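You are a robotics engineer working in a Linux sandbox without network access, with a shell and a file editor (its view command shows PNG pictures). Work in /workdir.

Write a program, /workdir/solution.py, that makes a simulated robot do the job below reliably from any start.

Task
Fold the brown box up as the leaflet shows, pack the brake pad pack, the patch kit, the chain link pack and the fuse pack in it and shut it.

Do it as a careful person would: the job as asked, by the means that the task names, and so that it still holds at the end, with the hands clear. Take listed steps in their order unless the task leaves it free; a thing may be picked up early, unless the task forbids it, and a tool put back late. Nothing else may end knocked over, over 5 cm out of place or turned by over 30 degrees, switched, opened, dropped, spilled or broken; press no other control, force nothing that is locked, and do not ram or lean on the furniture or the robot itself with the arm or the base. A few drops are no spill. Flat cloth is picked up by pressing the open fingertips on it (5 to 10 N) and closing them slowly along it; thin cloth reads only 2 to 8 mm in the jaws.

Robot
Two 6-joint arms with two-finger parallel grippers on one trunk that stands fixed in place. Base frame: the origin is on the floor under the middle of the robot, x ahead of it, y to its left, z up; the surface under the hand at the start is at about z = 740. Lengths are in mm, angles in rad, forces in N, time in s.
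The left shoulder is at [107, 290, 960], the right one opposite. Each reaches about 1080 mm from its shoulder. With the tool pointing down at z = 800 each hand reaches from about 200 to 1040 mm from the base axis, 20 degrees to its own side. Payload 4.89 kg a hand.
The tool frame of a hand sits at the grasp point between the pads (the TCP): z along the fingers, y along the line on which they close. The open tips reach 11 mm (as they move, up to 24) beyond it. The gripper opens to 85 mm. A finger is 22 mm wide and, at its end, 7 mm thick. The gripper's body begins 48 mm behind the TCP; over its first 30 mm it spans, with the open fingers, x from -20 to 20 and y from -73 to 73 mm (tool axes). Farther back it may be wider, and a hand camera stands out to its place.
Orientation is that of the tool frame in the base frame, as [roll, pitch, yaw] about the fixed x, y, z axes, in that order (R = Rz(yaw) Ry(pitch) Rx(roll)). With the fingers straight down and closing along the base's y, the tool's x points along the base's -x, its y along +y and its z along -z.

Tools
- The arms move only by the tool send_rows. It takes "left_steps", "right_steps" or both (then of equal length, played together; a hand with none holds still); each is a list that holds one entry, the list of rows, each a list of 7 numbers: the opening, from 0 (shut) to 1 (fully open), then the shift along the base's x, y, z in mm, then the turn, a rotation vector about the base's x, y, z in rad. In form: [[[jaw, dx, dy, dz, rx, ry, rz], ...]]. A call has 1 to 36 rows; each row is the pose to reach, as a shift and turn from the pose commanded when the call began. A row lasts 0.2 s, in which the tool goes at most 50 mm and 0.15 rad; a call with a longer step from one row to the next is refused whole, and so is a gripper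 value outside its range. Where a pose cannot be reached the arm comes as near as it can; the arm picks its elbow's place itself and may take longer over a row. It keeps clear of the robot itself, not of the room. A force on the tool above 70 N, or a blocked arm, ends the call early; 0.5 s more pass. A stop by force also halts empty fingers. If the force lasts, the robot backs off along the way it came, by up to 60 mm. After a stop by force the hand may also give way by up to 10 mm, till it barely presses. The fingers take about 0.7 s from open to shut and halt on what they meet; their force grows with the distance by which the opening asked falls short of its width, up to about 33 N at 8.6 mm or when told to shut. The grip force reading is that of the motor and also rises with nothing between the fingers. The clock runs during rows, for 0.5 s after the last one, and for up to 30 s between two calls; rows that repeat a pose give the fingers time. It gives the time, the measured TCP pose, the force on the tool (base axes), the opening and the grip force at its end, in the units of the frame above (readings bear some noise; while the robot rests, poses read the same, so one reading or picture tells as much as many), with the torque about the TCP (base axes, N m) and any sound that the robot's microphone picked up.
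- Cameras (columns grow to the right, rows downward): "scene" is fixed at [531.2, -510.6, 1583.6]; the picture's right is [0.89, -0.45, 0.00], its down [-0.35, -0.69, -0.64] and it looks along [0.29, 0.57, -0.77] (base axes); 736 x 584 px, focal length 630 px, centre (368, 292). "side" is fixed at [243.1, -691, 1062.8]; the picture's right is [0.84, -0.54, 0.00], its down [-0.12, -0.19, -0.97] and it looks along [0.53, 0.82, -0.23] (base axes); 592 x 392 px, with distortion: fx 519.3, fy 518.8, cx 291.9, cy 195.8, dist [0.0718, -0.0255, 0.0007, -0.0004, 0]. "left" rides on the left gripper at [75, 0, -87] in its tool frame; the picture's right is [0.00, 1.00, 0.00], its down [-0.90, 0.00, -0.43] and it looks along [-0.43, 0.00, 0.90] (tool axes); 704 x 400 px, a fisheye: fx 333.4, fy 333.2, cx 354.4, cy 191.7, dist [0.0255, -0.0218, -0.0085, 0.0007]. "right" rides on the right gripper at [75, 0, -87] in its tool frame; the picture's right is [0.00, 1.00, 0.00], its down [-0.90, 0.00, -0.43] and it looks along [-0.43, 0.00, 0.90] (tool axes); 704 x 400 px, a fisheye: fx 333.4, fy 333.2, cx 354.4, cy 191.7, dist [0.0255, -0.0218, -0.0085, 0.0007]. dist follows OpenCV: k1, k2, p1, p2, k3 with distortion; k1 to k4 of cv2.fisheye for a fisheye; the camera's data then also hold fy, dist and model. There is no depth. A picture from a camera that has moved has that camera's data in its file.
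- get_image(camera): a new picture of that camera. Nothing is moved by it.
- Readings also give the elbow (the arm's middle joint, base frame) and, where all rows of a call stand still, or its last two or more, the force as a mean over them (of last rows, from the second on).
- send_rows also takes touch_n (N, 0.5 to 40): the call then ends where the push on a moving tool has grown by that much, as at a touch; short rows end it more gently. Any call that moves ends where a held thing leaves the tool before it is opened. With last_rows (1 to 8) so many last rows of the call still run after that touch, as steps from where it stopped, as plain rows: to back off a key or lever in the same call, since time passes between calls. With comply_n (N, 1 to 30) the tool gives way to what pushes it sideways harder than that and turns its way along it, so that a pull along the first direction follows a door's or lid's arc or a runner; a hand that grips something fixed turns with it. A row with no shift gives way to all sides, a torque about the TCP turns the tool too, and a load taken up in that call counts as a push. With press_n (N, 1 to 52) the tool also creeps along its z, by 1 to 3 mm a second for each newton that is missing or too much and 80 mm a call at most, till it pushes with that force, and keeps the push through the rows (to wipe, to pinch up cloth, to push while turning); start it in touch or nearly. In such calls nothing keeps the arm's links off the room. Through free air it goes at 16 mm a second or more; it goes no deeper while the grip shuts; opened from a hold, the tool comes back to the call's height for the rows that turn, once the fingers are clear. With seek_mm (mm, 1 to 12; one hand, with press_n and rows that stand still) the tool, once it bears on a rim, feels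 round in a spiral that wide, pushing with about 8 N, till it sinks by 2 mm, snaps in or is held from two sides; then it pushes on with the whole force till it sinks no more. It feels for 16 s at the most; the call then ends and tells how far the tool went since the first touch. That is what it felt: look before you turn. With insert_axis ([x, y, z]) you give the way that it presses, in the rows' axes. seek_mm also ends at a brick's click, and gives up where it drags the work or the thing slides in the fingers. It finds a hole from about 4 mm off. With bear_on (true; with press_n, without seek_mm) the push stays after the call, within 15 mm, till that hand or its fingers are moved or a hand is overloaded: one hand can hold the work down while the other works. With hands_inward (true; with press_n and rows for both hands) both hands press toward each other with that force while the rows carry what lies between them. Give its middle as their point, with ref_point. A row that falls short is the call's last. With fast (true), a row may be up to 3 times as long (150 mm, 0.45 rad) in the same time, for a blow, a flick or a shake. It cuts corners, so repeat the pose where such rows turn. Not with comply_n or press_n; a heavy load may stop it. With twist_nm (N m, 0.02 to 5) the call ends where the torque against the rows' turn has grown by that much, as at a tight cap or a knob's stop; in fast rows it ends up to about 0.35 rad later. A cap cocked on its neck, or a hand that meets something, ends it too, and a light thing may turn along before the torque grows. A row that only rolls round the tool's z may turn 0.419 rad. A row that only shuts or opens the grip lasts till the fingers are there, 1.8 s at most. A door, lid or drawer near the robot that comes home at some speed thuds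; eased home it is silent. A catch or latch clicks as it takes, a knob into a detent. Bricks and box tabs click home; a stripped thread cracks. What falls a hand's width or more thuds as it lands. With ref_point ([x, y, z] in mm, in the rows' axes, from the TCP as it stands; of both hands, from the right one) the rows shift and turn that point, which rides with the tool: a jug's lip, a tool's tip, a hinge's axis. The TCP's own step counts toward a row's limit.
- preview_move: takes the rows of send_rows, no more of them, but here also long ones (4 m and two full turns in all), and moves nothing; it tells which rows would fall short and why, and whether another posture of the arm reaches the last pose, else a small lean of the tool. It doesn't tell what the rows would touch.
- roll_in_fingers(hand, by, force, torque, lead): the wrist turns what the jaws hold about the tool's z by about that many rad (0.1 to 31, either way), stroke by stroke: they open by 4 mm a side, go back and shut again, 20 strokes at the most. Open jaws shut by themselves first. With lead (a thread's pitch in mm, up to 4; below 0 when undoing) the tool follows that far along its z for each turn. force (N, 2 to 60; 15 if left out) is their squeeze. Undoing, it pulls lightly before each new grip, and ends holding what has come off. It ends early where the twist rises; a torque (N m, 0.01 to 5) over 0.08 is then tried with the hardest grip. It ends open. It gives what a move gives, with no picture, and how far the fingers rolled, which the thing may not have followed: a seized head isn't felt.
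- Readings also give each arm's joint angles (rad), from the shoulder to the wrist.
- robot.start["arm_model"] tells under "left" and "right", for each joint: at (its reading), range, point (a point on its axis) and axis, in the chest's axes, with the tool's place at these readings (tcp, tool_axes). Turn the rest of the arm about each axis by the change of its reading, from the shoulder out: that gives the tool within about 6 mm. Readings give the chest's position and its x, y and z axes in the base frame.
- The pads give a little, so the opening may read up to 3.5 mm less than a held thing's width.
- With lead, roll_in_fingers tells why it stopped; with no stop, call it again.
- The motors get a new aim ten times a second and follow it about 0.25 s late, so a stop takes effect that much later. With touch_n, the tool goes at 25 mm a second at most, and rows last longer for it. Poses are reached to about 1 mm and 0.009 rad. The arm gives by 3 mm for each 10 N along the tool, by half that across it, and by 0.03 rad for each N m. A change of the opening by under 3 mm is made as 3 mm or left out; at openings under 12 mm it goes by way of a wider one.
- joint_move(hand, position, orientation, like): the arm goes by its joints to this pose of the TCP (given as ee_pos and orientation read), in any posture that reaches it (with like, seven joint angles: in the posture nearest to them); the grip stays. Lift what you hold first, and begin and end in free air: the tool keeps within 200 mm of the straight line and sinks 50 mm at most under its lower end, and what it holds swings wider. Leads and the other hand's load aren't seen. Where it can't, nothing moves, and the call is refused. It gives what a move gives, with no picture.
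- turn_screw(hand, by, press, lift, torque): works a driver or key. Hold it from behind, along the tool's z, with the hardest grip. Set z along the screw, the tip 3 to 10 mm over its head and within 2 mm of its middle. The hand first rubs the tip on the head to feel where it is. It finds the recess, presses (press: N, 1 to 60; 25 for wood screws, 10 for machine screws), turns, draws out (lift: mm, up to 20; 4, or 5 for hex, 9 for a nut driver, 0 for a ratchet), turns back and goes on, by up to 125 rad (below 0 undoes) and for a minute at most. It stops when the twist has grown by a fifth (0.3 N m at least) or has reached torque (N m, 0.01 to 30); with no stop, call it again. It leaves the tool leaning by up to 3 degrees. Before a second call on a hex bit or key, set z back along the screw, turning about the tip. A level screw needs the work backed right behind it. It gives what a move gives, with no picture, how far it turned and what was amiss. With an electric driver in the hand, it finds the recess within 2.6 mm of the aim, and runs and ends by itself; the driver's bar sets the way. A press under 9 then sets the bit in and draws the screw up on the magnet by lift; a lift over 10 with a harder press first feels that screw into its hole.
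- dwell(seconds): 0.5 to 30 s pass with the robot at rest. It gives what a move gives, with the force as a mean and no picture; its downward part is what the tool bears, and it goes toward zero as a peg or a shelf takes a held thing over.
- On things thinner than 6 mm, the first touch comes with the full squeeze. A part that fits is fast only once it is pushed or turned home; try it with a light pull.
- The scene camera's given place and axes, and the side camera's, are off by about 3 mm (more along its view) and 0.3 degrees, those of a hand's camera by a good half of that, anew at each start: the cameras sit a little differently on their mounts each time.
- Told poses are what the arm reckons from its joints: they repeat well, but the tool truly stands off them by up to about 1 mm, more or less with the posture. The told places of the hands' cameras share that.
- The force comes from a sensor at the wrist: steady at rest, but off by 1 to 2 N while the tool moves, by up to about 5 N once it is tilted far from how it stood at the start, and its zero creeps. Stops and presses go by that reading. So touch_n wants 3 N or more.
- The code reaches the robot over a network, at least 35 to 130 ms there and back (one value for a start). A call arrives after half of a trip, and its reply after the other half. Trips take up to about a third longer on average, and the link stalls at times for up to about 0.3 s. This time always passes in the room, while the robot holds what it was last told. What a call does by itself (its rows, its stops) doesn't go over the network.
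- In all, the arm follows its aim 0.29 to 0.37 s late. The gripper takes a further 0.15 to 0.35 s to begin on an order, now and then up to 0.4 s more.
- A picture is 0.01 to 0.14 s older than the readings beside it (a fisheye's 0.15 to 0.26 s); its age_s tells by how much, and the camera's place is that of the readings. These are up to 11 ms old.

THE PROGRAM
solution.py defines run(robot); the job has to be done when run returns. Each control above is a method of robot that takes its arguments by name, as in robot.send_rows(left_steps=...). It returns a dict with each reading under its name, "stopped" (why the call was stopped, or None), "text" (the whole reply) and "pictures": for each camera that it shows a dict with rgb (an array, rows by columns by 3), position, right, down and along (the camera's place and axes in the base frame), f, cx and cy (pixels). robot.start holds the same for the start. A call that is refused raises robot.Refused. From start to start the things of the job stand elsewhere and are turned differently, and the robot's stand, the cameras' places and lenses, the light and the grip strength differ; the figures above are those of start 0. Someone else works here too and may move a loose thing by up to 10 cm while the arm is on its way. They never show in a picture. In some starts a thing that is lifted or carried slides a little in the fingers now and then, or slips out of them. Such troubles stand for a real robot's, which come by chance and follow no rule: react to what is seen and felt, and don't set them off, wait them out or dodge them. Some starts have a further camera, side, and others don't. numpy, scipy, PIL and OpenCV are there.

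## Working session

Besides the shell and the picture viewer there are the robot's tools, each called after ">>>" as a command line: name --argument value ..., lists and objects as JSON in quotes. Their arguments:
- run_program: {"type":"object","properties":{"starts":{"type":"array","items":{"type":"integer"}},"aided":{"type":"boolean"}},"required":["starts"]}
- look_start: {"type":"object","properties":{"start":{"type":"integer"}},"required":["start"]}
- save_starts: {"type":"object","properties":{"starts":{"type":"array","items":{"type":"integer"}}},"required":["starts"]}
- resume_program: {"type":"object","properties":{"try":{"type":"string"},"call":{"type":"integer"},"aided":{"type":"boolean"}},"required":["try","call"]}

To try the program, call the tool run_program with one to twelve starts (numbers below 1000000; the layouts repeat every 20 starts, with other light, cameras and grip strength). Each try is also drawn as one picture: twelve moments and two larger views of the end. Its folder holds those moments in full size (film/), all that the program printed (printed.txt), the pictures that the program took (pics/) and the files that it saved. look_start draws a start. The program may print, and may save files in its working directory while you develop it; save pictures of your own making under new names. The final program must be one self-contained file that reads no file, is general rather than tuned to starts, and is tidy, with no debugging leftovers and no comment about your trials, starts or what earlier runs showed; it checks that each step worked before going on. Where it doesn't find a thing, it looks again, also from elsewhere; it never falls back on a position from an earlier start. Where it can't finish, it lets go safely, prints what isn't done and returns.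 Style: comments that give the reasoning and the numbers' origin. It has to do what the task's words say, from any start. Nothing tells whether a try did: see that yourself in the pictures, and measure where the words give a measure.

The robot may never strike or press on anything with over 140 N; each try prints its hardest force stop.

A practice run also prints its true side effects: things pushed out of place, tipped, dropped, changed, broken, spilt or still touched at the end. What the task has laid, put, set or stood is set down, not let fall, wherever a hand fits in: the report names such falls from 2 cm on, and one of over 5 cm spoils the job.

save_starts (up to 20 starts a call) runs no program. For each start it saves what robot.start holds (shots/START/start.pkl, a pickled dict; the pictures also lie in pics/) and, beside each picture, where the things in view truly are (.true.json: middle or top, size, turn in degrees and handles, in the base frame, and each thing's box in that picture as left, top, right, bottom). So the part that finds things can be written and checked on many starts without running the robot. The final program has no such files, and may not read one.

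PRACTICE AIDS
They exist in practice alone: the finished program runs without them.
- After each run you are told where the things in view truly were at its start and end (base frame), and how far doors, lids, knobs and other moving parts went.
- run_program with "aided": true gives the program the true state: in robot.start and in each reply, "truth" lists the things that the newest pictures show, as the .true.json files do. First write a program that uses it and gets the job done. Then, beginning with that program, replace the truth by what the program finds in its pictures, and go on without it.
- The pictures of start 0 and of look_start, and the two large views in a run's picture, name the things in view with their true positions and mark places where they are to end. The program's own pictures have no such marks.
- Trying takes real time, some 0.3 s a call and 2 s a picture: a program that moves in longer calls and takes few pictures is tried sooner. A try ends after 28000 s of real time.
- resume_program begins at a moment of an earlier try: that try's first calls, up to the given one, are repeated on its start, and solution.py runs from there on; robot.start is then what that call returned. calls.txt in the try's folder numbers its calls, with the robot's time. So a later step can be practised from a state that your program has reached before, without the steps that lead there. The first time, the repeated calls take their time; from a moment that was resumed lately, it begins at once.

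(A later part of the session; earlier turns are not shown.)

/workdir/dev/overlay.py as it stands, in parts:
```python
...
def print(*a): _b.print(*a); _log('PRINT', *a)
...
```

>>> run_program --starts '[7021,7024,7026,7027,7030,7032,7035,7036]' --aided false

```text
start 7021: the program ran to its end; ended at 849 s after 336 calls; force stops 0; side effects: none; picture: runs/059_start7021/film.png
truly, at the start (base frame, mm): brown box middle [581.0, 67.0, 741.0], turned 165.0 degrees; brake pad pack middle [541.0, 448.0, 750.0], turned 165.0 degrees; brown box inside top [581.0, 65.0, 743.0], turned 165.0 degrees; patch kit middle [608.0, 334.0, 750.0], turned -129.0 degrees; chain link pack middle [499.0, 347.0, 749.0], turned 135.0 degrees; fuse pack middle [768.0, 355.0, 749.0], turned -25.0 degrees; brown box right back ear middle [435.0, -9.0, 741.0], turned to 0.0 degrees (shut 90.0, open 0.0); brown box right side middle [464.0, 98.0, 741.0], turned to 0.0 degrees (shut 90.0, open 0.0); brown box back wall middle [552.0, -41.0, 741.0], turned to -0.0 degrees (shut 90.0, open 0.0); brown box right lid wing middle [416.0, -117.0, 741.0], turned to 0.0 degrees (shut 90.0, open 0.0); brown box right front ear middle [494.0, 207.0, 741.0], turned to -0.0 degrees (shut 90.0, open 0.0); brown box lid middle [524.0, -143.0, 741.0], turned to 0.0 degrees (shut 90.0, open 0.0); brown box front wall middle [610.0, 174.0, 741.0], turned to -0.0 degrees (shut 90.0, open 0.0); brown box left back ear middle [669.0, -72.0, 741.0], turned to 0.0 degrees (shut 90.0, open 0.0); brown box wall top middle [618.0, 201.0, 741.0], turned to -0.0 degrees (shut 90.0, open 0.0); brown box left side middle [698.0, 35.0, 741.0], turned to 0.0 degrees (shut 90.0, open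 0.0)
truly, at the end (base frame, mm): brown box middle [543.0, 85.0, 741.0], turned 175.0 degrees; brake pad pack middle [501.0, 58.0, 753.0], turned -5.0 degrees; brown box inside top [543.0, 84.0, 743.0], turned 175.0 degrees; patch kit middle [584.0, 118.0, 753.0], turned 175.0 degrees; chain link pack middle [507.0, 125.0, 752.0], turned 175.0 degrees; fuse pack middle [578.0, 52.0, 752.0], turned -5.0 degrees; brown box wall top middle [551.0, 169.0, 790.0], turned to 92.5 degrees (shut 90.0, open 0.0); brown box right front ear middle [483.0, 175.0, 766.0], turned to 89.6 degrees (shut 90.0, open 0.0); brown box front wall middle [551.0, 172.0, 766.0], turned to 89.4 degrees (shut 90.0, open 0.0); brown box lid flap middle [550.0, 160.0, 768.0], turned to 86.4 degrees (shut 90.0, open 0.0); brown box inner wall middle [550.0, 165.0, 766.0], turned to 86.7 degrees (shut 90.0, open 0.0); brown box lid middle [542.0, 78.0, 790.0], turned to 93.2 degrees (shut 90.0, open 0.0); brown box left front ear middle [618.0, 162.0, 766.0], turned to 89.6 degrees (shut 90.0, open 0.0); brown box right lid wing middle [452.0, 90.0, 770.0], turned to 92.0 degrees (shut 90.0, open 0.0); brown box right side middle [447.0, 94.0, 766.0], turned to 89.6 degrees (shut 90.0, open 0.0); brown box back wall middle [535.0, -2.0, 766.0], turned to 87.4 degrees (shut 90.0, open 0.0)
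truly, parts that move: brown box right back ear turns from 90 (shut) to 0 (open) degrees: 0 at the start, -49.7 to 152.3 on the way, 89.4 at the end; brown box right side turns from 90 (shut) to 0 (open) degrees: 0 at the start, 0 to 152.1 on the way, 89.6 at the end; brown box back wall turns from 90 (shut) to 0 (open) degrees: -0 at the start, -1.3 to 90.5 on the way, 87.4 at the end; brown box right lid wing turns from 90 (shut) to 0 (open) degrees: 0 at the start, 0 to 157.1 on the way, 92 at the end; brown box right front ear turns from 90 (shut) to 0 (open) degrees: -0 at the start, -49.8 to 152.5 on the way, 89.6 at the end; brown box lid turns from 90 (shut) to 0 (open) degrees: 0 at the start, -0.4 to 93.2 on the way, 93.2 at the end; brown box front wall turns from 90 (shut) to 0 (open) degrees: -0 at the start, -0.2 to 90.8 on the way, 89.4 at the end; brown box left back ear turns from 90 (shut) to 0 (open) degrees: 0 at the start, -39.8 to 152.2 on the way, 89.4 at the end
The box is folded, packed and shut.

start 7024: the program ran to its end; ended at 827 s after 311 calls; force stops 0; side effects: none; picture: runs/059_start7024/film.png
truly, at the start (base frame, mm): brown box middle [545.0, 73.0, 741.0], turned -171.0 degrees; brake pad pack middle [493.0, 322.0, 750.0], turned 130.0 degrees; brown box inside top [545.0, 71.0, 743.0], turned -171.0 degrees; patch kit middle [657.0, 532.0, 750.0], turned -102.0 degrees; chain link pack middle [714.0, 300.0, 749.0], turned -15.0 degrees; fuse pack middle [586.0, 395.0, 749.0], turned -88.0 degrees; brown box back wall middle [563.0, -37.0, 741.0], turned to -0.0 degrees (shut 90.0, open 0.0); brown box left back ear middle [682.0, -17.0, 741.0], turned to 0.0 degrees (shut 90.0, open 0.0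); brown box right back ear middle [443.0, -56.0, 741.0], turned to 0.0 degrees (shut 90.0, open 0.0); brown box left side middle [664.0, 92.0, 741.0], turned to 0.0 degrees (shut 90.0, open 0.0); brown box right side middle [425.0, 53.0, 741.0], turned to 0.0 degrees (shut 90.0, open 0.0); brown box lid middle [580.0, -142.0, 741.0], turned to 0.0 degrees (shut 90.0, open 0.0); brown box front wall middle [527.0, 182.0, 741.0], turned to -0.0 degrees (shut 90.0, open 0.0); brown box left lid wing middle [690.0, -127.0, 741.0], turned to 0.0 degrees (shut 90.0, open 0.0); brown box right lid wing middle [471.0, -163.0, 741.0], turned to 0.0 degrees (shut 90.0, open 0.0); brown box wall top middle [522.0, 210.0, 741.0], turned to -0.0 degrees (shut 90.0, open 0.0)
truly, at the end (base frame, mm): brown box middle [519.0, 60.0, 741.0], turned -175.0 degrees; brake pad pack middle [483.0, 26.0, 753.0], turned -175.0 degrees; brown box inside top [519.0, 58.0, 743.0], turned -175.0 degrees; patch kit middle [554.0, 100.0, 753.0], turned -175.0 degrees; chain link pack middle [477.0, 93.0, 752.0], turned 5.0 degrees; fuse pack middle [558.0, 32.0, 752.0], turned 4.0 degrees; brown box wall top middle [512.0, 143.0, 790.0], turned to 92.2 degrees (shut 90.0, open 0.0); brown box right front ear middle [445.0, 137.0, 766.0], turned to 89.6 degrees (shut 90.0, open 0.0); brown box front wall middle [512.0, 146.0, 766.0], turned to 89.4 degrees (shut 90.0, open 0.0); brown box lid flap middle [513.0, 135.0, 768.0], turned to 86.4 degrees (shut 90.0, open 0.0); brown box inner wall middle [513.0, 139.0, 766.0], turned to 87.0 degrees (shut 90.0, open 0.0); brown box lid middle [519.0, 53.0, 789.0], turned to 93.3 degrees (shut 90.0, open 0.0); brown box left front ear middle [579.0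, 148.0, 766.0], turned to 89.6 degrees (shut 90.0, open 0.0); brown box right lid wing middle [428.0, 48.0, 770.0], turned to 92.0 degrees (shut 90.0, open 0.0); brown box right side middle [423.0, 52.0, 766.0], turned to 89.7 degrees (shut 90.0, open 0.0); brown box back wall middle [526.0, -28.0, 766.0], turned to 87.5 degrees (shut 90.0, open 0.0)
truly, parts that move: brown box back wall turns from 90 (shut) to 0 (open) degrees: -0 at the start, -2.1 to 90.5 on the way, 87.5 at the end; brown box left back ear turns from 90 (shut) to 0 (open) degrees: 0 at the start, -44.2 to 153.2 on the way, 89.4 at the end; brown box right back ear turns from 90 (shut) to 0 (open) degrees: 0 at the start, -53.1 to 151.5 on the way, 89.4 at the end; brown box left side turns from 90 (shut) to 0 (open) degrees: 0 at the start, 0 to 150.8 on the way, 89.6 at the end; brown box right side turns from 90 (shut) to 0 (open) degrees: 0 at the start, 0 to 153.1 on the way, 89.7 at the end; brown box lid turns from 90 (shut) to 0 (open) degrees: 0 at the start, -0.4 to 93.3 on the way, 93.3 at the end; brown box front wall turns from 90 (shut) to 0 (open) degrees: -0 at the start, -0.2 to 90.6 on the way, 89.4 at the end; brown box left lid wing turns from 90 (shut) to 0 (open) degrees: 0 at the start, 0 to 159.1 on the way, 93.4 at the end
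The box is folded, packed and shut.

start 7026: the program ran to its end; ended at 881 s after 349 calls; force stops 0; side effects: none; picture: runs/059_start7026/film.png
truly, at the start (base frame, mm): brown box middle [582.0, 141.0, 741.0], turned 180.0 degrees; brake pad pack middle [694.0, 430.0, 750.0], turned 64.0 degrees; brown box inside top [582.0, 139.0, 743.0], turned 180.0 degrees; patch kit middle [573.0, 593.0, 750.0], turned 42.0 degrees; chain link pack middle [566.0, 372.0, 749.0], turned -77.0 degrees; fuse pack middle [800.0, 381.0, 749.0], turned 117.0 degrees; brown box right back ear middle [461.0, 30.0, 741.0], turned to 0.0 degrees (shut 90.0, open 0.0); brown box right side middle [461.0, 141.0, 741.0], turned to 0.0 degrees (shut 90.0, open 0.0); brown box back wall middle [582.0, 29.0, 741.0], turned to -0.0 degrees (shut 90.0, open 0.0); brown box right lid wing middle [471.0, -80.0, 741.0], turned to 0.0 degrees (shut 90.0, open 0.0); brown box lid middle [582.0, -77.0, 741.0], turned to 0.0 degrees (shut 90.0, open 0.0); brown box right front ear middle [461.0, 253.0, 741.0], turned to -0.0 degrees (shut 90.0, open 0.0); brown box front wall middle [582.0, 252.0, 741.0], turned to -0.0 degrees (shut 90.0, open 0.0); brown box left back ear middle [703.0, 29.0, 741.0], turned to 0.0 degrees (shut 90.0, open 0.0); brown box left side middle [703.0, 140.0, 741.0], turned to 0.0 degrees (shut 90.0, open 0.0); brown box wall top middle [583.0, 280.0, 741.0], turned to -0.0 degrees (shut 90.0, open 0.0)
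truly, at the end (base frame, mm): brown box middle [565.0, 128.0, 741.0], turned -179.0 degrees; brake pad pack middle [525.0, 99.0, 753.0], turned 1.0 degrees; brown box inside top [565.0, 126.0, 743.0], turned -179.0 degrees; patch kit middle [600.0, 168.0, 753.0], turned 1.0 degrees; chain link pack middle [528.0, 165.0, 752.0], turned 1.0 degrees; fuse pack middle [603.0, 99.0, 752.0], turned -180.0 degrees; brown box wall top middle [564.0, 211.0, 790.0], turned to 92.3 degrees (shut 90.0, open 0.0); brown box right front ear middle [497.0, 210.0, 766.0], turned to 89.6 degrees (shut 90.0, open 0.0); brown box front wall middle [564.0, 215.0, 766.0], turned to 89.4 degrees (shut 90.0, open 0.0); brown box inner wall middle [564.0, 207.0, 766.0], turned to 86.8 degrees (shut 90.0, open 0.0); brown box lid flap middle [564.0, 203.0, 767.0], turned to 86.1 degrees (shut 90.0, open 0.0); brown box lid middle [565.0, 121.0, 789.0], turned to 93.6 degrees (shut 90.0, open 0.0); brown box left front ear middle [631.0, 212.0, 766.0], turned to 89.6 degrees (shut 90.0, open 0.0); brown box right lid wing middle [473.0, 122.0, 770.0], turned to 90.5 degrees (shut 90.0, open 0.0); brown box right side middle [468.0, 127.0, 766.0], turned to 89.9 degrees (shut 90.0, open 0.0); brown box back wall middle [566.0, 40.0, 766.0], turned to 87.5 degrees (shut 90.0, open 0.0)
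truly, parts that move: brown box right back ear turns from 90 (shut) to 0 (open) degrees: 0 at the start, -45.9 to 151.2 on the way, 89.4 at the end; brown box right side turns from 90 (shut) to 0 (open) degrees: 0 at the start, 0 to 151.1 on the way, 89.9 at the end; brown box back wall turns from 90 (shut) to 0 (open) degrees: -0 at the start, -1.6 to 90.5 on the way, 87.5 at the end; brown box right lid wing turns from 90 (shut) to 0 (open) degrees: 0 at the start, 0 to 155 on the way, 90.5 at the end; brown box lid turns from 90 (shut) to 0 (open) degrees: 0 at the start, -0.5 to 93.6 on the way, 93.6 at the end; brown box right front ear turns from 90 (shut) to 0 (open) degrees: -0 at the start, -45.9 to 152 on the way, 89.6 at the end; brown box front wall turns from 90 (shut) to 0 (open) degrees: -0 at the start, -0.2 to 90.6 on the way, 89.4 at the end; brown box left back ear turns from 90 (shut) to 0 (open) degrees: 0 at the start, -44.1 to 151.3 on the way, 89.4 at the end
pack the chain link pack: the chain link pack is not in the fingers
The box is folded, packed and shut.

start 7027: the program ran to its end; ended at 814 s after 310 calls; force stops 0; side effects: none; picture: runs/059_start7027/film.png
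truly, at the start (base frame, mm): brown box middle [446.0, 136.0, 741.0], turned 179.0 degrees; brake pad pack middle [382.0, 441.0, 750.0], turned -111.0 degrees; brown box inside top [446.0, 134.0, 743.0], turned 179.0 degrees; patch kit middle [653.0, 437.0, 750.0], turned 33.0 degrees; chain link pack middle [517.0, 451.0, 749.0], turned 148.0 degrees; fuse pack middle [755.0, 360.0, 749.0], turned 72.0 degrees; brown box back wall middle [444.0, 25.0, 741.0], turned to -0.0 degrees (shut 90.0, open 0.0); brown box left back ear middle [565.0, 23.0, 741.0], turned to 0.0 degrees (shut 90.0, open 0.0); brown box left side middle [567.0, 133.0, 741.0], turned to 0.0 degrees (shut 90.0, open 0.0); brown box lid middle [441.0, -81.0, 741.0], turned to 0.0 degrees (shut 90.0, open 0.0); brown box right back ear middle [323.0, 28.0, 741.0], turned to 0.0 degrees (shut 90.0, open 0.0); brown box right side middle [325.0, 138.0, 741.0], turned to -0.0 degrees (shut 90.0, open 0.0); brown box left lid wing middle [552.0, -87.0, 741.0], turned to 0.0 degrees (shut 90.0, open 0.0); brown box front wall middle [448.0, 247.0, 741.0], turned to -0.0 degrees (shut 90.0, open 0.0); brown box right lid wing middle [330.0, -82.0, 741.0], turned to 0.0 degrees (shut 90.0, open 0.0); brown box left front ear middle [569.0, 246.0, 741.0], turned to -0.0 degrees (shut 90.0, open 0.0)
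truly, at the end (base frame, mm): brown box middle [456.0, 141.0, 741.0], turned 179.0 degrees; brake pad pack middle [419.0, 111.0, 753.0], turned 179.0 degrees; brown box inside top [456.0, 140.0, 743.0], turned 179.0 degrees; patch kit middle [494.0, 178.0, 753.0], turned 0.0 degrees; chain link pack middle [418.0, 178.0, 752.0], turned -180.0 degrees; fuse pack middle [495.0, 110.0, 752.0], turned 0.0 degrees; brown box wall top middle [457.0, 225.0, 791.0], turned to 81.6 degrees (shut 90.0, open 0.0); brown box right front ear middle [390.0, 226.0, 766.0], turned to 89.6 degrees (shut 90.0, open 0.0); brown box front wall middle [457.0, 228.0, 766.0], turned to 89.5 degrees (shut 90.0, open 0.0); brown box inner wall middle [457.0, 221.0, 767.0], turned to 97.5 degrees (shut 90.0, open 0.0); brown box lid flap middle [457.0, 216.0, 767.0], turned to 86.0 degrees (shut 90.0, open 0.0); brown box lid middle [456.0, 134.0, 789.0], turned to 93.7 degrees (shut 90.0, open 0.0); brown box left front ear middle [524.0, 224.0, 766.0], turned to 89.6 degrees (shut 90.0, open 0.0); brown box right lid wing middle [365.0, 138.0, 770.0], turned to 92.2 degrees (shut 90.0, open 0.0); brown box right side middle [359.0, 142.0, 766.0], turned to 89.6 degrees (shut 90.0, open 0.0); brown box back wall middle [455.0, 54.0, 766.0], turned to 87.5 degrees (shut 90.0, open 0.0)
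truly, parts that move: brown box back wall turns from 90 (shut) to 0 (open) degrees: -0 at the start, -0.5 to 90.5 on the way, 87.5 at the end; brown box left back ear turns from 90 (shut) to 0 (open) degrees: 0 at the start, -50.4 to 151.9 on the way, 89.4 at the end; brown box left side turns from 90 (shut) to 0 (open) degrees: 0 at the start, 0 to 152.4 on the way, 89.7 at the end; brown box lid turns from 90 (shut) to 0 (open) degrees: 0 at the start, -0.4 to 93.7 on the way, 93.7 at the end; brown box right back ear turns from 90 (shut) to 0 (open) degrees: 0 at the start, -47.1 to 152.2 on the way, 89.4 at the end; brown box right side turns from 90 (shut) to 0 (open) degrees: -0 at the start, -0 to 151.4 on the way, 89.6 at the end; brown box left lid wing turns from 90 (shut) to 0 (open) degrees: 0 at the start, 0 to 158.9 on the way, 93.3 at the end; brown box front wall turns from 90 (shut) to 0 (open) degrees: -0 at the start, -0.2 to 90.7 on the way, 89.5 at the end
The box is folded, packed and shut.

start 7030: the program ran to its end; ended at 968 s after 374 calls; force stops 0; side effects: none; picture: runs/059_start7030/film.png
truly, at the start (base frame, mm): brown box middle [509.0, 112.0, 741.0], turned 173.0 degrees; brake pad pack middle [646.0, 541.0, 750.0], turned 66.0 degrees; brown box inside top [508.0, 110.0, 743.0], turned 173.0 degrees; patch kit middle [546.0, 561.0, 750.0], turned -87.0 degrees; chain link pack middle [536.0, 370.0, 749.0], turned -28.0 degrees; fuse pack middle [710.0, 368.0, 749.0], turned -66.0 degrees; brown box left back ear middle [616.0, -13.0, 741.0], turned to 0.0 degrees (shut 90.0, open 0.0); brown box back wall middle [495.0, 1.0, 741.0], turned to -0.0 degrees (shut 90.0, open 0.0); brown box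 left side middle [629.0, 97.0, 741.0], turned to 0.0 degrees (shut 90.0, open 0.0); brown box left lid wing middle [593.0, -120.0, 741.0], turned to 0.0 degrees (shut 90.0, open 0.0); brown box lid middle [483.0, -104.0, 741.0], turned to 0.0 degrees (shut 90.0, open 0.0); brown box right back ear middle [375.0, 16.0, 741.0], turned to 0.0 degrees (shut 90.0, open 0.0); brown box right side middle [388.0, 126.0, 741.0], turned to 0.0 degrees (shut 90.0, open 0.0); brown box right lid wing middle [372.0, -94.0, 741.0], turned to 0.0 degrees (shut 90.0, open 0.0); brown box left front ear middle [642.0, 209.0, 741.0], turned to -0.0 degrees (shut 90.0, open 0.0); brown box front wall middle [522.0, 222.0, 741.0], turned to -0.0 degrees (shut 90.0, open 0.0)
truly, at the end (base frame, mm): brown box middle [474.0, 133.0, 741.0], turned -179.0 degrees; brake pad pack middle [437.0, 101.0, 753.0], turned -178.0 degrees; brown box inside top [474.0, 131.0, 743.0], turned -179.0 degrees; patch kit middle [510.0, 170.0, 753.0], turned 1.0 degrees; chain link pack middle [434.0, 168.0, 752.0], turned 2.0 degrees; fuse pack middle [512.0, 103.0, 752.0], turned 1.0 degrees; brown box wall top middle [472.0, 216.0, 790.0], turned to 92.3 degrees (shut 90.0, open 0.0); brown box right front ear middle [405.0, 215.0, 766.0], turned to 89.6 degrees (shut 90.0, open 0.0); brown box front wall middle [472.0, 219.0, 766.0], turned to 89.4 degrees (shut 90.0, open 0.0); brown box lid flap middle [473.0, 208.0, 768.0], turned to 86.3 degrees (shut 90.0, open 0.0); brown box inner wall middle [473.0, 212.0, 766.0], turned to 86.8 degrees (shut 90.0, open 0.0); brown box lid middle [474.0, 125.0, 789.0], turned to 93.4 degrees (shut 90.0, open 0.0); brown box left front ear middle [540.0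, 217.0, 766.0], turned to 89.6 degrees (shut 90.0, open 0.0); brown box right lid wing middle [383.0, 127.0, 770.0], turned to 91.6 degrees (shut 90.0, open 0.0); brown box right side middle [377.0, 131.0, 766.0], turned to 89.6 degrees (shut 90.0, open 0.0); brown box back wall middle [476.0, 45.0, 766.0], turned to 87.5 degrees (shut 90.0, open 0.0)
truly, parts that move: brown box left back ear turns from 90 (shut) to 0 (open) degrees: 0 at the start, -49.3 to 152 on the way, 89.4 at the end; brown box back wall turns from 90 (shut) to 0 (open) degrees: -0 at the start, -1.8 to 90.5 on the way, 87.5 at the end; brown box left side turns from 90 (shut) to 0 (open) degrees: 0 at the start, 0 to 152.1 on the way, 89.6 at the end; brown box left lid wing turns from 90 (shut) to 0 (open) degrees: 0 at the start, 0 to 159.3 on the way, 93.2 at the end; brown box lid turns from 90 (shut) to 0 (open) degrees: 0 at the start, -0.4 to 93.4 on the way, 93.4 at the end; brown box right back ear turns from 90 (shut) to 0 (open) degrees: 0 at the start, -44 to 152.1 on the way, 89.4 at the end; brown box right side turns from 90 (shut) to 0 (open) degrees: 0 at the start, 0 to 150.6 on the way, 89.6 at the end; brown box right lid wing turns from 90 (shut) to 0 (open) degrees: 0 at the start, 0 to 156.1 on the way, 91.6 at the end
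fold the near wing: the near wing stands at 4 degrees
The box is folded, packed and shut.

start 7032: the program ran to its end; ended at 1018 s after 413 calls; force stops 0; side effects: none; picture: runs/059_start7032/film.png
truly, at the start (base frame, mm): brown box middle [724.0, 109.0, 741.0], turned 168.0 degrees; brake pad pack middle [497.0, 430.0, 750.0], turned -164.0 degrees; brown box inside top [724.0, 107.0, 743.0], turned 168.0 degrees; patch kit middle [646.0, 383.0, 750.0], turned 173.0 degrees; chain link pack middle [633.0, 472.0, 749.0], turned 7.0 degrees; fuse pack middle [862.0, 346.0, 749.0], turned 166.0 degrees; brown box right back ear middle [582.0, 26.0, 741.0], turned to 0.0 degrees (shut 90.0, open 0.0); brown box right lid wing middle [569.0, -83.0, 741.0], turned to 0.0 degrees (shut 90.0, open 0.0); brown box right side middle [606.0, 134.0, 741.0], turned to 0.0 degrees (shut 90.0, open 0.0); brown box right front ear middle [629.0, 244.0, 741.0], turned to -0.0 degrees (shut 90.0, open 0.0); brown box back wall middle [700.0, 0.0, 741.0], turned to -0.0 degrees (shut 90.0, open 0.0); brown box lid middle [678.0, -104.0, 741.0], turned to 0.0 degrees (shut 90.0, open 0.0)
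truly, at the end (base frame, mm): brown box middle [624.0, 133.0, 741.0], turned -178.0 degrees; brake pad pack middle [585.0, 103.0, 753.0], turned -178.0 degrees; brown box inside top [624.0, 131.0, 743.0], turned -178.0 degrees; patch kit middle [661.0, 173.0, 753.0], turned -179.0 degrees; chain link pack middle [584.0, 170.0, 752.0], turned 2.0 degrees; fuse pack middle [663.0, 103.0, 752.0], turned -178.0 degrees; brown box wall top middle [621.0, 216.0, 790.0], turned to 92.0 degrees (shut 90.0, open 0.0); brown box right front ear middle [554.0, 214.0, 766.0], turned to 89.6 degrees (shut 90.0, open 0.0); brown box front wall middle [621.0, 219.0, 766.0], turned to 89.4 degrees (shut 90.0, open 0.0); brown box inner wall middle [622.0, 212.0, 766.0], turned to 87.2 degrees (shut 90.0, open 0.0); brown box lid flap middle [622.0, 208.0, 766.0], turned to 85.8 degrees (shut 90.0, open 0.0); brown box lid middle [625.0, 126.0, 788.0], turned to 93.9 degrees (shut 90.0, open 0.0); brown box left front ear middle [689.0, 218.0, 766.0], turned to 89.6 degrees (shut 90.0, open 0.0); brown box right lid wing middle [533.0, 125.0, 769.0], turned to 91.0 degrees (shut 90.0, open 0.0); brown box right side middle [528.0, 129.0, 766.0], turned to 89.5 degrees (shut 90.0, open 0.0); brown box back wall middle [627.0, 45.0, 766.0], turned to 87.5 degrees (shut 90.0, open 0.0)
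truly, parts that move: brown box right back ear turns from 90 (shut) to 0 (open) degrees: 0 at the start, -48.4 to 151.9 on the way, 89.4 at the end; brown box right lid wing turns from 90 (shut) to 0 (open) degrees: 0 at the start, 0 to 155.8 on the way, 91 at the end; brown box right side turns from 90 (shut) to 0 (open) degrees: 0 at the start, 0 to 151.8 on the way, 89.5 at the end; brown box right front ear turns from 90 (shut) to 0 (open) degrees: -0 at the start, -48.4 to 152.7 on the way, 89.6 at the end; brown box back wall turns from 90 (shut) to 0 (open) degrees: -0 at the start, -1.7 to 90.5 on the way, 87.5 at the end; brown box lid turns from 90 (shut) to 0 (open) degrees: 0 at the start, -0.3 to 93.9 on the way, 93.9 at the end; brown box lid flap turns from 90 (shut) to 0 (open) degrees: 0 at the start, 0 to 108.2 on the way, 85.8 at the end; brown box left lid wing turns from 90 (shut) to 0 (open) degrees: 0 at the start, 0 to 158.6 on the way, 92.5 at the end
fold the near wing: the near wing stands at 4 degrees
pack the fuse pack: the fuse pack has been moved
The box is folded, packed and shut.

start 7035: the program ran to its end; ended at 874 s after 322 calls; force stops 0; side effects: none; picture: runs/059_start7035/film.png
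truly, at the start (base frame, mm): brown box middle [672.0, 13.0, 741.0], turned 180.0 degrees; brake pad pack middle [756.0, 452.0, 750.0], turned 90.0 degrees; brown box inside top [672.0, 11.0, 743.0], turned 180.0 degrees; patch kit middle [567.0, 288.0, 750.0], turned 100.0 degrees; chain link pack middle [874.0, 301.0, 749.0], turned 110.0 degrees; fuse pack middle [681.0, 366.0, 749.0], turned -150.0 degrees; brown box right back ear middle [550.0, -97.0, 741.0], turned to 0.0 degrees (shut 90.0, open 0.0); brown box right side middle [550.0, 13.0, 741.0], turned to 0.0 degrees (shut 90.0, open 0.0); brown box right lid wing middle [559.0, -207.0, 741.0], turned to 0.0 degrees (shut 90.0, open 0.0); brown box back wall middle [671.0, -99.0, 741.0], turned to -0.0 degrees (shut 90.0, open 0.0); brown box lid middle [670.0, -205.0, 741.0], turned to 0.0 degrees (shut 90.0, open 0.0); brown box right front ear middle [551.0, 126.0, 741.0], turned to -0.0 degrees (shut 90.0, open 0.0); brown box left back ear middle [792.0, -99.0, 741.0], turned to 0.0 degrees (shut 90.0, open 0.0); brown box lid flap middle [670.0, -306.0, 741.0], turned to 0.0 degrees (shut 90.0, open 0.0); brown box front wall middle [672.0, 124.0, 741.0], turned to -0.0 degrees (shut 90.0, open 0.0); brown box left lid wing middle [781.0, -209.0, 741.0], turned to 0.0 degrees (shut 90.0, open 0.0)
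truly, at the end (base frame, mm): brown box middle [634.0, 14.0, 741.0], turned -177.0 degrees; brake pad pack middle [597.0, -19.0, 753.0], turned -177.0 degrees; brown box inside top [634.0, 12.0, 743.0], turned -177.0 degrees; patch kit middle [669.0, 52.0, 753.0], turned -177.0 degrees; chain link pack middle [593.0, 49.0, 752.0], turned -177.0 degrees; fuse pack middle [673.0, -15.0, 752.0], turned -178.0 degrees; brown box wall top middle [630.0, 97.0, 790.0], turned to 92.7 degrees (shut 90.0, open 0.0); brown box lid flap middle [630.0, 89.0, 771.0], turned to 87.1 degrees (shut 90.0, open 0.0); brown box right front ear middle [563.0, 94.0, 766.0], turned to 89.6 degrees (shut 90.0, open 0.0); brown box front wall middle [630.0, 101.0, 766.0], turned to 89.4 degrees (shut 90.0, open 0.0); brown box inner wall middle [630.0, 93.0, 766.0], turned to 86.5 degrees (shut 90.0, open 0.0); brown box lid middle [634.0, 7.0, 791.0], turned to 92.4 degrees (shut 90.0, open 0.0); brown box left front ear middle [697.0, 100.0, 766.0], turned to 89.6 degrees (shut 90.0, open 0.0); brown box right lid wing middle [542.0, 6.0, 772.0], turned to 90.6 degrees (shut 90.0, open 0.0); brown box right side middle [537.0, 9.0, 766.0], turned to 89.6 degrees (shut 90.0, open 0.0); brown box back wall middle [638.0, -74.0, 766.0], turned to 87.4 degrees (shut 90.0, open 0.0)
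truly, parts that move: brown box right back ear turns from 90 (shut) to 0 (open) degrees: 0 at the start, -43.1 to 152.1 on the way, 89.4 at the end; brown box right side turns from 90 (shut) to 0 (open) degrees: 0 at the start, 0 to 150.4 on the way, 89.6 at the end; brown box right lid wing turns from 90 (shut) to 0 (open) degrees: 0 at the start, 0 to 154.6 on the way, 90.6 at the end; brown box back wall turns from 90 (shut) to 0 (open) degrees: -0 at the start, -1.3 to 90.5 on the way, 87.4 at the end; brown box lid turns from 90 (shut) to 0 (open) degrees: 0 at the start, -0.4 to 92.4 on the way, 92.4 at the end; brown box right front ear turns from 90 (shut) to 0 (open) degrees: -0 at the start, -43.1 to 151.6 on the way, 89.6 at the end; brown box left back ear turns from 90 (shut) to 0 (open) degrees: 0 at the start, -40.9 to 152.7 on the way, 89.4 at the end; brown box lid flap turns from 90 (shut) to 0 (open) degrees: 0 at the start, 0 to 109.6 on the way, 87.1 at the end
The box is folded, packed and shut.

start 7036: the program ran to its end; ended at 859 s after 334 calls; force stops 0; side effects: none; picture: runs/059_start7036/film.png
truly, at the start (base frame, mm): brown box middle [499.0, 146.0, 741.0], turned -177.0 degrees; brake pad pack middle [451.0, 459.0, 750.0], turned 62.0 degrees; brown box inside top [499.0, 144.0, 743.0], turned -177.0 degrees; patch kit middle [699.0, 340.0, 750.0], turned 71.0 degrees; chain link pack middle [758.0, 544.0, 749.0], turned 118.0 degrees; fuse pack middle [552.0, 546.0, 749.0], turned 1.0 degrees; brown box back wall middle [506.0, 35.0, 741.0], turned to -0.0 degrees (shut 90.0, open 0.0); brown box right back ear middle [385.0, 28.0, 741.0], turned to 0.0 degrees (shut 90.0, open 0.0); brown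 box right side middle [378.0, 139.0, 741.0], turned to 0.0 degrees (shut 90.0, open 0.0); brown box lid middle [512.0, -71.0, 741.0], turned to 0.0 degrees (shut 90.0, open 0.0); brown box left back ear middle [626.0, 42.0, 741.0], turned to 0.0 degrees (shut 90.0, open 0.0); brown box left side middle [620.0, 153.0, 741.0], turned to 0.0 degrees (shut 90.0, open 0.0); brown box front wall middle [493.0, 257.0, 741.0], turned to -0.0 degrees (shut 90.0, open 0.0); brown box right lid wing middle [401.0, -81.0, 741.0], turned to 0.0 degrees (shut 90.0, open 0.0); brown box right front ear middle [372.0, 251.0, 741.0], turned to -0.0 degrees (shut 90.0, open 0.0); brown box wall top middle [491.0, 285.0, 741.0], turned to -0.0 degrees (shut 90.0, open 0.0)
truly, at the end (base frame, mm): brown box middle [511.0, 147.0, 741.0], turned -176.0 degrees; brake pad pack middle [477.0, 114.0, 753.0], turned 4.0 degrees; brown box inside top [511.0, 146.0, 743.0], turned -176.0 degrees; patch kit middle [547.0, 187.0, 753.0], turned 4.0 degrees; chain link pack middle [471.0, 181.0, 752.0], turned -175.0 degrees; fuse pack middle [551.0, 119.0, 752.0], turned -176.0 degrees; brown box wall top middle [505.0, 231.0, 791.0], turned to 90.1 degrees (shut 90.0, open 0.0); brown box right front ear middle [438.0, 226.0, 766.0], turned to 89.6 degrees (shut 90.0, open 0.0); brown box lid flap middle [506.0, 223.0, 770.0], turned to 86.9 degrees (shut 90.0, open 0.0); brown box front wall middle [505.0, 234.0, 766.0], turned to 89.4 degrees (shut 90.0, open 0.0); brown box inner wall middle [505.0, 227.0, 766.0], turned to 89.1 degrees (shut 90.0, open 0.0); brown box lid middle [512.0, 140.0, 790.0], turned to 92.7 degrees (shut 90.0, open 0.0); brown box left front ear middle [573.0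, 236.0, 766.0], turned to 89.6 degrees (shut 90.0, open 0.0); brown box right lid wing middle [420.0, 137.0, 771.0], turned to 91.0 degrees (shut 90.0, open 0.0); brown box right side middle [415.0, 140.0, 766.0], turned to 89.3 degrees (shut 90.0, open 0.0); brown box back wall middle [518.0, 60.0, 766.0], turned to 87.4 degrees (shut 90.0, open 0.0)
truly, parts that move: brown box back wall turns from 90 (shut) to 0 (open) degrees: -0 at the start, -1.8 to 90.5 on the way, 87.4 at the end; brown box right back ear turns from 90 (shut) to 0 (open) degrees: 0 at the start, -45.6 to 154.1 on the way, 89.4 at the end; brown box right side turns from 90 (shut) to 0 (open) degrees: 0 at the start, 0 to 151 on the way, 89.3 at the end; brown box lid turns from 90 (shut) to 0 (open) degrees: 0 at the start, -0.4 to 92.7 on the way, 92.7 at the end; brown box left back ear turns from 90 (shut) to 0 (open) degrees: 0 at the start, -47.3 to 152.1 on the way, 89.4 at the end; brown box left side turns from 90 (shut) to 0 (open) degrees: 0 at the start, 0 to 151.5 on the way, 89.3 at the end; brown box front wall turns from 90 (shut) to 0 (open) degrees: -0 at the start, -0.2 to 91 on the way, 89.4 at the end; brown box right lid wing turns from 90 (shut) to 0 (open) degrees: 0 at the start, 0 to 155.2 on the way, 91 at the end
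The box is folded, packed and shut.
```

```bash
cd /workdir
python3 - <<'E'
from PIL import Image, ImageDraw
import glob
for r in ['059_start7026']:
    L=[l.split() for l in open(f'/workdir/runs/{r}/calls.txt')]
    t=[float(l[1]) for l in L]; k=[l[3] for l in L]
    for i in range(200,len(L)-3):
        if k[i]==k[i+1]=='get_image':
            j=i-1
            while k[j]!='get_image': j-=1
            print(r, 'calls',L[j][0],'..',L[i][0], [round(t[m]-t[m-1],1) for m in range(j+1,i)])
L=[l.split() for l in open('/workdir/runs/059_start7027/calls.txt')]
print([(L[m][0],round(float(L[m][1])-float(L[m-1][1]),1),L[m][3][:3]) for m in range(122,156)])
runs=sorted(glob.glob('/workdir/runs/059_*'))
s=Image.new('RGB',(4*400,2*318))
for i,r in enumerate(runs):
    im=Image.open(sorted(glob.glob(r+'/film/*.png'))[-1]).convert('RGB').resize((400,318))
    ImageDraw.Draw(im).text((5,5),r[-4:],fill=(255,255,0))
    s.paste(im,(400*(i%4),318*(i//4)))
s.save('/tmp/ends59.png')
E
ls runs/059_start7026/pics | grep png | tr '\n' ' '
```

```text
059_start7026 calls 269 .. 280 [1.6, 1.5, 3.1, 2.6, 2.2, 2.2, 0.9, 0.9, 1.7, 2.3]
[('123', 6.6, 'dwe'), ('124', 3.9, 'sen'), ('125', 1.9, 'sen'), ('126', 0.1, 'get'), ('127', 2.8, 'sen'), ('128', 4.1, 'sen'), ('129', 1.7, 'sen'), ('130', 1.9, 'sen'), ('131', 2.3, 'sen'), ('132', 1.7, 'sen'), ('133', 1.5, 'sen'), ('134', 2.0, 'sen'), ('135', 1.2, 'sen'), ('136', 2.5, 'sen'), ('137', 4.3, 'sen'), ('138', 3.4, 'sen'), ('139', 2.6, 'dwe'), ('140', 0.9, 'sen'), ('141', 3.9, 'sen'), ('142', 1.3, 'sen'), ('143', 2.1, 'sen'), ('144', 0.1, 'get'), ('145', 2.6, 'sen'), ('146', 4.2, 'sen'), ('147', 3.6, 'sen'), ('148', 1.9, 'sen'), ('149', 0.1, 'get'), ('150', 3.8, 'sen'), ('151', 2.2, 'sen'), ('152', 2.5, 'sen'), ('153', 2.2, 'sen'), ('154', 3.7, 'sen'),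 ('155', 5.1, 'sen'), ('156', 2.6, 'dwe')]
000_left.png 000_right.png 000_scene.png 000_side.png 002_right.png 005_left.png 012_right.png 022_left.png 025_left.png 028_left.png 030_left.png 033_right.png 036_right.png 038_right.png 045_right.png 065_right.png 074_left.png 092_left.png 101_right.png 109_right.png 116_right.png 124_left.png 132_left.png 139_left.png 154_left.png 164_left.png 185_left.png 190_right.png 205_right.png 212_right.png 227_right.png 234_right.png 249_right.png 256_right.png 266_right.png 270_left.png 272_left.png 279_left.png 285_left.png 287_left.png 289_left.png 300_left.png 302_left.png 308_left.png 314_left.png 316_left.png 319_left.png 330_left.png 331_right.png 333_left.png 335_left.png 337_left.png 339_left.png 342_left.png 348_left.png 354_left.png 356_left.png 358_left.png 360_left.png 362_left.png 369_left.png 375_left.png 377_left.png 379_left.png 401_left.png 402_right.png 
```

View /tmp/ends59.png

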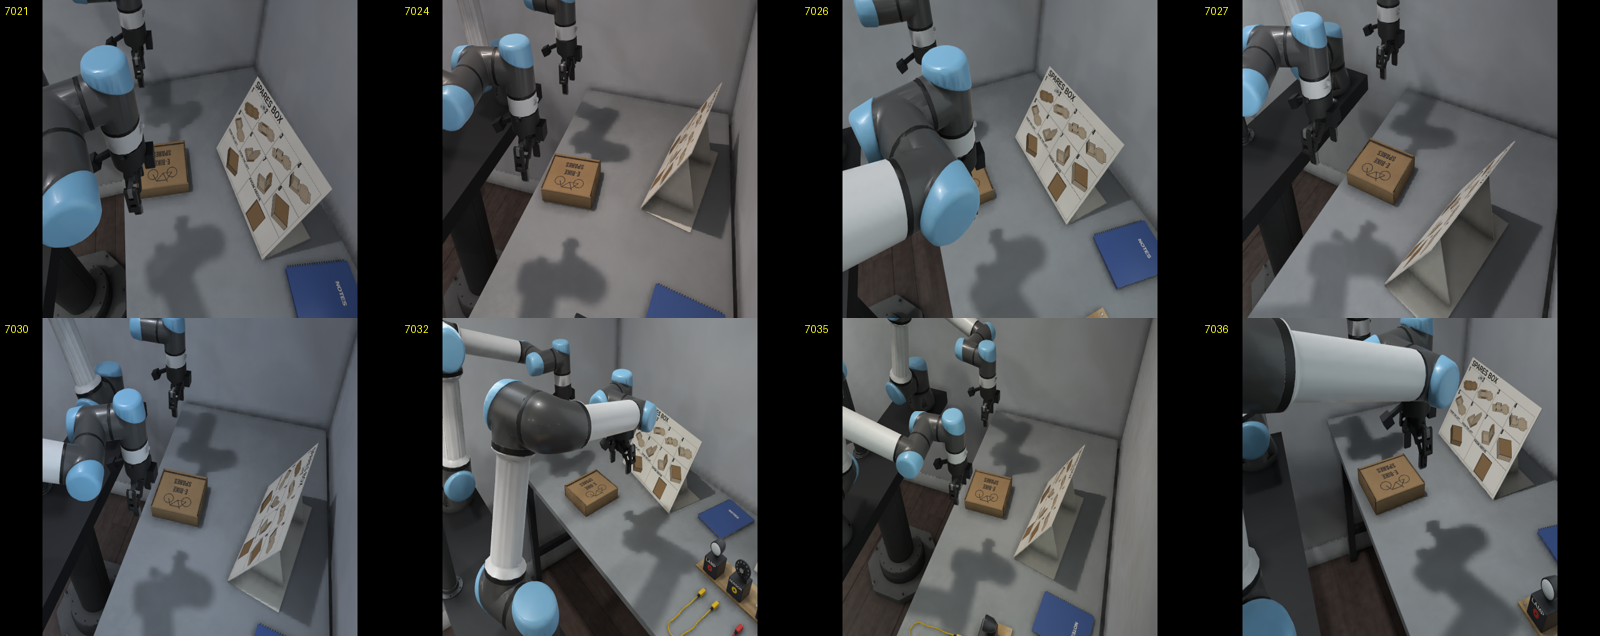

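```bash
cd /workdir && cat > solution.py <<'E'
def run(robot):
    s = robot.start
    print([l for l in s['text'].split('\n') if 'heard' in l or 'stopped' in l or 'click' in l])
    print({k: s[k] for k in ('t', 'left_ee_pos', 'left_opening', 'left_force', 'right_ee_pos', 'right_force')})
E
```

```text
(no output)
```

>>> resume_program --try "059_start7027" --call 137 --aided true

```text
start 7027: the program ran to its end; ended at 395 s after 0 calls; force stops 0; side effects: spares box front is still touched; spares box roll is still touched; spares box inner is still touched; picture: runs/060_start7027/film.png
truly, at the start (base frame, mm): brown box middle [446.0, 136.0, 741.0], turned 179.0 degrees; brake pad pack middle [382.0, 441.0, 750.0], turned -111.0 degrees; brown box inside top [446.0, 134.0, 743.0], turned 179.0 degrees; patch kit middle [653.0, 437.0, 750.0], turned 33.0 degrees; chain link pack middle [517.0, 451.0, 749.0], turned 148.0 degrees; fuse pack middle [755.0, 360.0, 749.0], turned 72.0 degrees; brown box back wall middle [444.0, 25.0, 741.0], turned to -0.0 degrees (shut 90.0, open 0.0); brown box left back ear middle [565.0, 23.0, 741.0], turned to 0.0 degrees (shut 90.0, open 0.0); brown box left side middle [567.0, 133.0, 741.0], turned to 0.0 degrees (shut 90.0, open 0.0); brown box lid middle [441.0, -81.0, 741.0], turned to 0.0 degrees (shut 90.0, open 0.0); brown box right back ear middle [323.0, 28.0, 741.0], turned to 0.0 degrees (shut 90.0, open 0.0); brown box right side middle [325.0, 138.0, 741.0], turned to -0.0 degrees (shut 90.0, open 0.0); brown box left lid wing middle [552.0, -87.0, 741.0], turned to 0.0 degrees (shut 90.0, open 0.0); brown box front wall middle [448.0, 247.0, 741.0], turned to -0.0 degrees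 (shut 90.0, open 0.0); brown box right lid wing middle [330.0, -82.0, 741.0], turned to 0.0 degrees (shut 90.0, open 0.0); brown box left front ear middle [569.0, 246.0, 741.0], turned to -0.0 degrees (shut 90.0, open 0.0)
truly, at the end (base frame, mm): brown box middle [452.0, 138.0, 742.0], turned 179.0 degrees; brake pad pack middle [382.0, 441.0, 750.0], turned -111.0 degrees; brown box inside top [452.0, 137.0, 743.0], turned 179.0 degrees; patch kit middle [653.0, 437.0, 750.0], turned 33.0 degrees; chain link pack middle [517.0, 451.0, 749.0], turned 148.0 degrees; fuse pack middle [755.0, 360.0, 749.0], turned 72.0 degrees; brown box right front ear middle [386.0, 223.0, 766.0], turned to 89.6 degrees (shut 90.0, open 0.0); brown box left front ear middle [520.0, 221.0, 766.0], turned to 89.6 degrees (shut 90.0, open 0.0); brown box wall top middle [453.0, 222.0, 791.0], turned to 83.7 degrees (shut 90.0, open 0.0); brown box inner wall middle [453.0, 219.0, 767.0], turned to 96.8 degrees (shut 90.0, open 0.0); brown box front wall middle [453.0, 225.0, 766.0], turned to 89.6 degrees (shut 90.0, open 0.0); brown box left side middle [549.0, 138.0, 767.0], turned to 89.9 degrees (shut 90.0, open 0.0); brown box right side middle [355.0, 140.0, 767.0], turned to 89.9 degrees (shut 90.0, open 0.0); brown box left back ear middle [520.0, 54.0, 767.0], turned to 89.5 degrees (shut 90.0, open 0.0); brown box right back ear middle [382.0, 54.0, 767.0], turned to 86.3 degrees (shut 90.0, open 0.0); brown box back wall middle [451.0, 27.0, 742.0], turned to -0.5 degrees (shut 90.0, open 0.0)
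truly, parts that move: brown box back wall turns from 90 (shut) to 0 (open) degrees: -0 at the start, -0.5 to 0.4 on the way, -0.5 at the end; brown box left back ear turns from 90 (shut) to 0 (open) degrees: 0 at the start, -50.4 to 151.9 on the way, 89.5 at the end; brown box left side turns from 90 (shut) to 0 (open) degrees: 0 at the start, 0 to 152.4 on the way, 89.9 at the end; brown box lid turns from 90 (shut) to 0 (open) degrees: 0 at the start, -0.4 to 0 on the way, -0.3 at the end; brown box right back ear turns from 90 (shut) to 0 (open) degrees: 0 at the start, -47.1 to 152.2 on the way, 86.3 at the end; brown box right side turns from 90 (shut) to 0 (open) degrees: -0 at the start, -0 to 151.4 on the way, 89.9 at the end; brown box left lid wing turns from 90 (shut) to 0 (open) degrees: 0 at the start, 0 to 0 on the way, 0 at the end; brown box front wall turns from 90 (shut) to 0 (open) degrees: -0 at the start, -0.2 to 90.7 on the way, 89.6 at the end
['heard: click, click', "stopped in row 19 (right hand): the force on the tool changed by as much as was asked; the commanded pose now lies on the row's line, as far along as the tool got"]
{'t': 394.7, 'left_ee_pos': [399.3, 222.9, 783.1], 'left_opening': 9.6, 'left_force': [-0.5, 1.4, 0.2], 'right_ee_pos': [517.1, 213.1, 815.9], 'right_force': [-0.6, -0.4, 1.9]}
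```

>>> resume_program --try "059_start7026" --call 274 --aided true

```text
start 7026: the program ran to its end; ended at 731 s after 0 calls; force stops 0; side effects: none; picture: runs/061_start7026/film.png
truly, at the start (base frame, mm): brown box middle [582.0, 141.0, 741.0], turned 180.0 degrees; brake pad pack middle [694.0, 430.0, 750.0], turned 64.0 degrees; brown box inside top [582.0, 139.0, 743.0], turned 180.0 degrees; patch kit middle [573.0, 593.0, 750.0], turned 42.0 degrees; chain link pack middle [566.0, 372.0, 749.0], turned -77.0 degrees; fuse pack middle [800.0, 381.0, 749.0], turned 117.0 degrees; brown box right back ear middle [461.0, 30.0, 741.0], turned to 0.0 degrees (shut 90.0, open 0.0); brown box right side middle [461.0, 141.0, 741.0], turned to 0.0 degrees (shut 90.0, open 0.0); brown box back wall middle [582.0, 29.0, 741.0], turned to -0.0 degrees (shut 90.0, open 0.0); brown box right lid wing middle [471.0, -80.0, 741.0], turned to 0.0 degrees (shut 90.0, open 0.0); brown box lid middle [582.0, -77.0, 741.0], turned to 0.0 degrees (shut 90.0, open 0.0); brown box right front ear middle [461.0, 253.0, 741.0], turned to -0.0 degrees (shut 90.0, open 0.0); brown box front wall middle [582.0, 252.0, 741.0], turned to -0.0 degrees (shut 90.0, open 0.0); brown box left back ear middle [703.0, 29.0, 741.0], turned to 0.0 degrees (shut 90.0, open 0.0); brown box left side middle [703.0, 140.0, 741.0], turned to 0.0 degrees (shut 90.0, open 0.0); brown box wall top middle [583.0, 280.0, 741.0], turned to -0.0 degrees (shut 90.0, open 0.0)
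truly, at the end (base frame, mm): brown box middle [565.0, 126.0, 741.0], turned -179.0 degrees; brake pad pack middle [525.0, 98.0, 753.0], turned 1.0 degrees; brown box inside top [565.0, 124.0, 743.0], turned -179.0 degrees; patch kit middle [600.0, 166.0, 753.0], turned 1.0 degrees; chain link pack middle [553.0, 300.0, 749.0], turned -49.0 degrees; fuse pack middle [800.0, 381.0, 749.0], turned 117.0 degrees; brown box wall top middle [564.0, 210.0, 790.0], turned to 92.6 degrees (shut 90.0, open 0.0); brown box front wall middle [564.0, 213.0, 766.0], turned to 89.4 degrees (shut 90.0, open 0.0); brown box inner wall middle [564.0, 206.0, 766.0], turned to 86.5 degrees (shut 90.0, open 0.0); brown box right front ear middle [496.0, 209.0, 766.0], turned to 89.6 degrees (shut 90.0, open 0.0); brown box left front ear middle [631.0, 210.0, 766.0], turned to 89.6 degrees (shut 90.0, open 0.0); brown box lid flap middle [567.0, -126.0, 893.0], turned to 52.1 degrees (shut 90.0, open 0.0); brown box right side middle [468.0, 125.0, 766.0], turned to 89.9 degrees (shut 90.0, open 0.0); brown box left side middle [661.0, 127.0, 766.0], turned to 89.9 degrees (shut 90.0, open 0.0); brown box lid middle [567.0, -63.0, 823.0], turned to -0.4 degrees (shut 90.0, open 0.0); brown box right lid wing middle [475.0, -54.0, 840.0], turned to 91.1 degrees (shut 90.0, open 0.0)
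truly, parts that move: brown box right back ear turns from 90 (shut) to 0 (open) degrees: 0 at the start, -45.9 to 151.2 on the way, 89.6 at the end; brown box right side turns from 90 (shut) to 0 (open) degrees: 0 at the start, 0 to 151.1 on the way, 89.9 at the end; brown box back wall turns from 90 (shut) to 0 (open) degrees: -0 at the start, -1.6 to 90.1 on the way, 38.7 at the end; brown box right lid wing turns from 90 (shut) to 0 (open) degrees: 0 at the start, 0 to 155 on the way, 91.1 at the end; brown box lid turns from 90 (shut) to 0 (open) degrees: 0 at the start, -0.4 to 0.2 on the way, -0.4 at the end; brown box right front ear turns from 90 (shut) to 0 (open) degrees: -0 at the start, -45.9 to 152 on the way, 89.6 at the end; brown box front wall turns from 90 (shut) to 0 (open) degrees: -0 at the start, -0.2 to 90.6 on the way, 89.4 at the end; brown box left back ear turns from 90 (shut) to 0 (open) degrees: 0 at the start, -44.1 to 151.3 on the way, 89.2 at the end
['stopped in row 8 (left hand): the held thing left the tool; the commanded pose is now the measured one']
{'t': 731.4, 'left_ee_pos': [544.0, 263.7, 836.7], 'left_opening': 14.4, 'left_force': [0.0, 0.2, -0.8], 'right_ee_pos': [548.7, -163.2, 1020.5], 'right_force': [0.6, 0.1, -1.1]}
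```

```bash
cd /workdir && ./mk final && cmp solution.py /tmp/final_v4.py && echo restored
```

```text
restored
```

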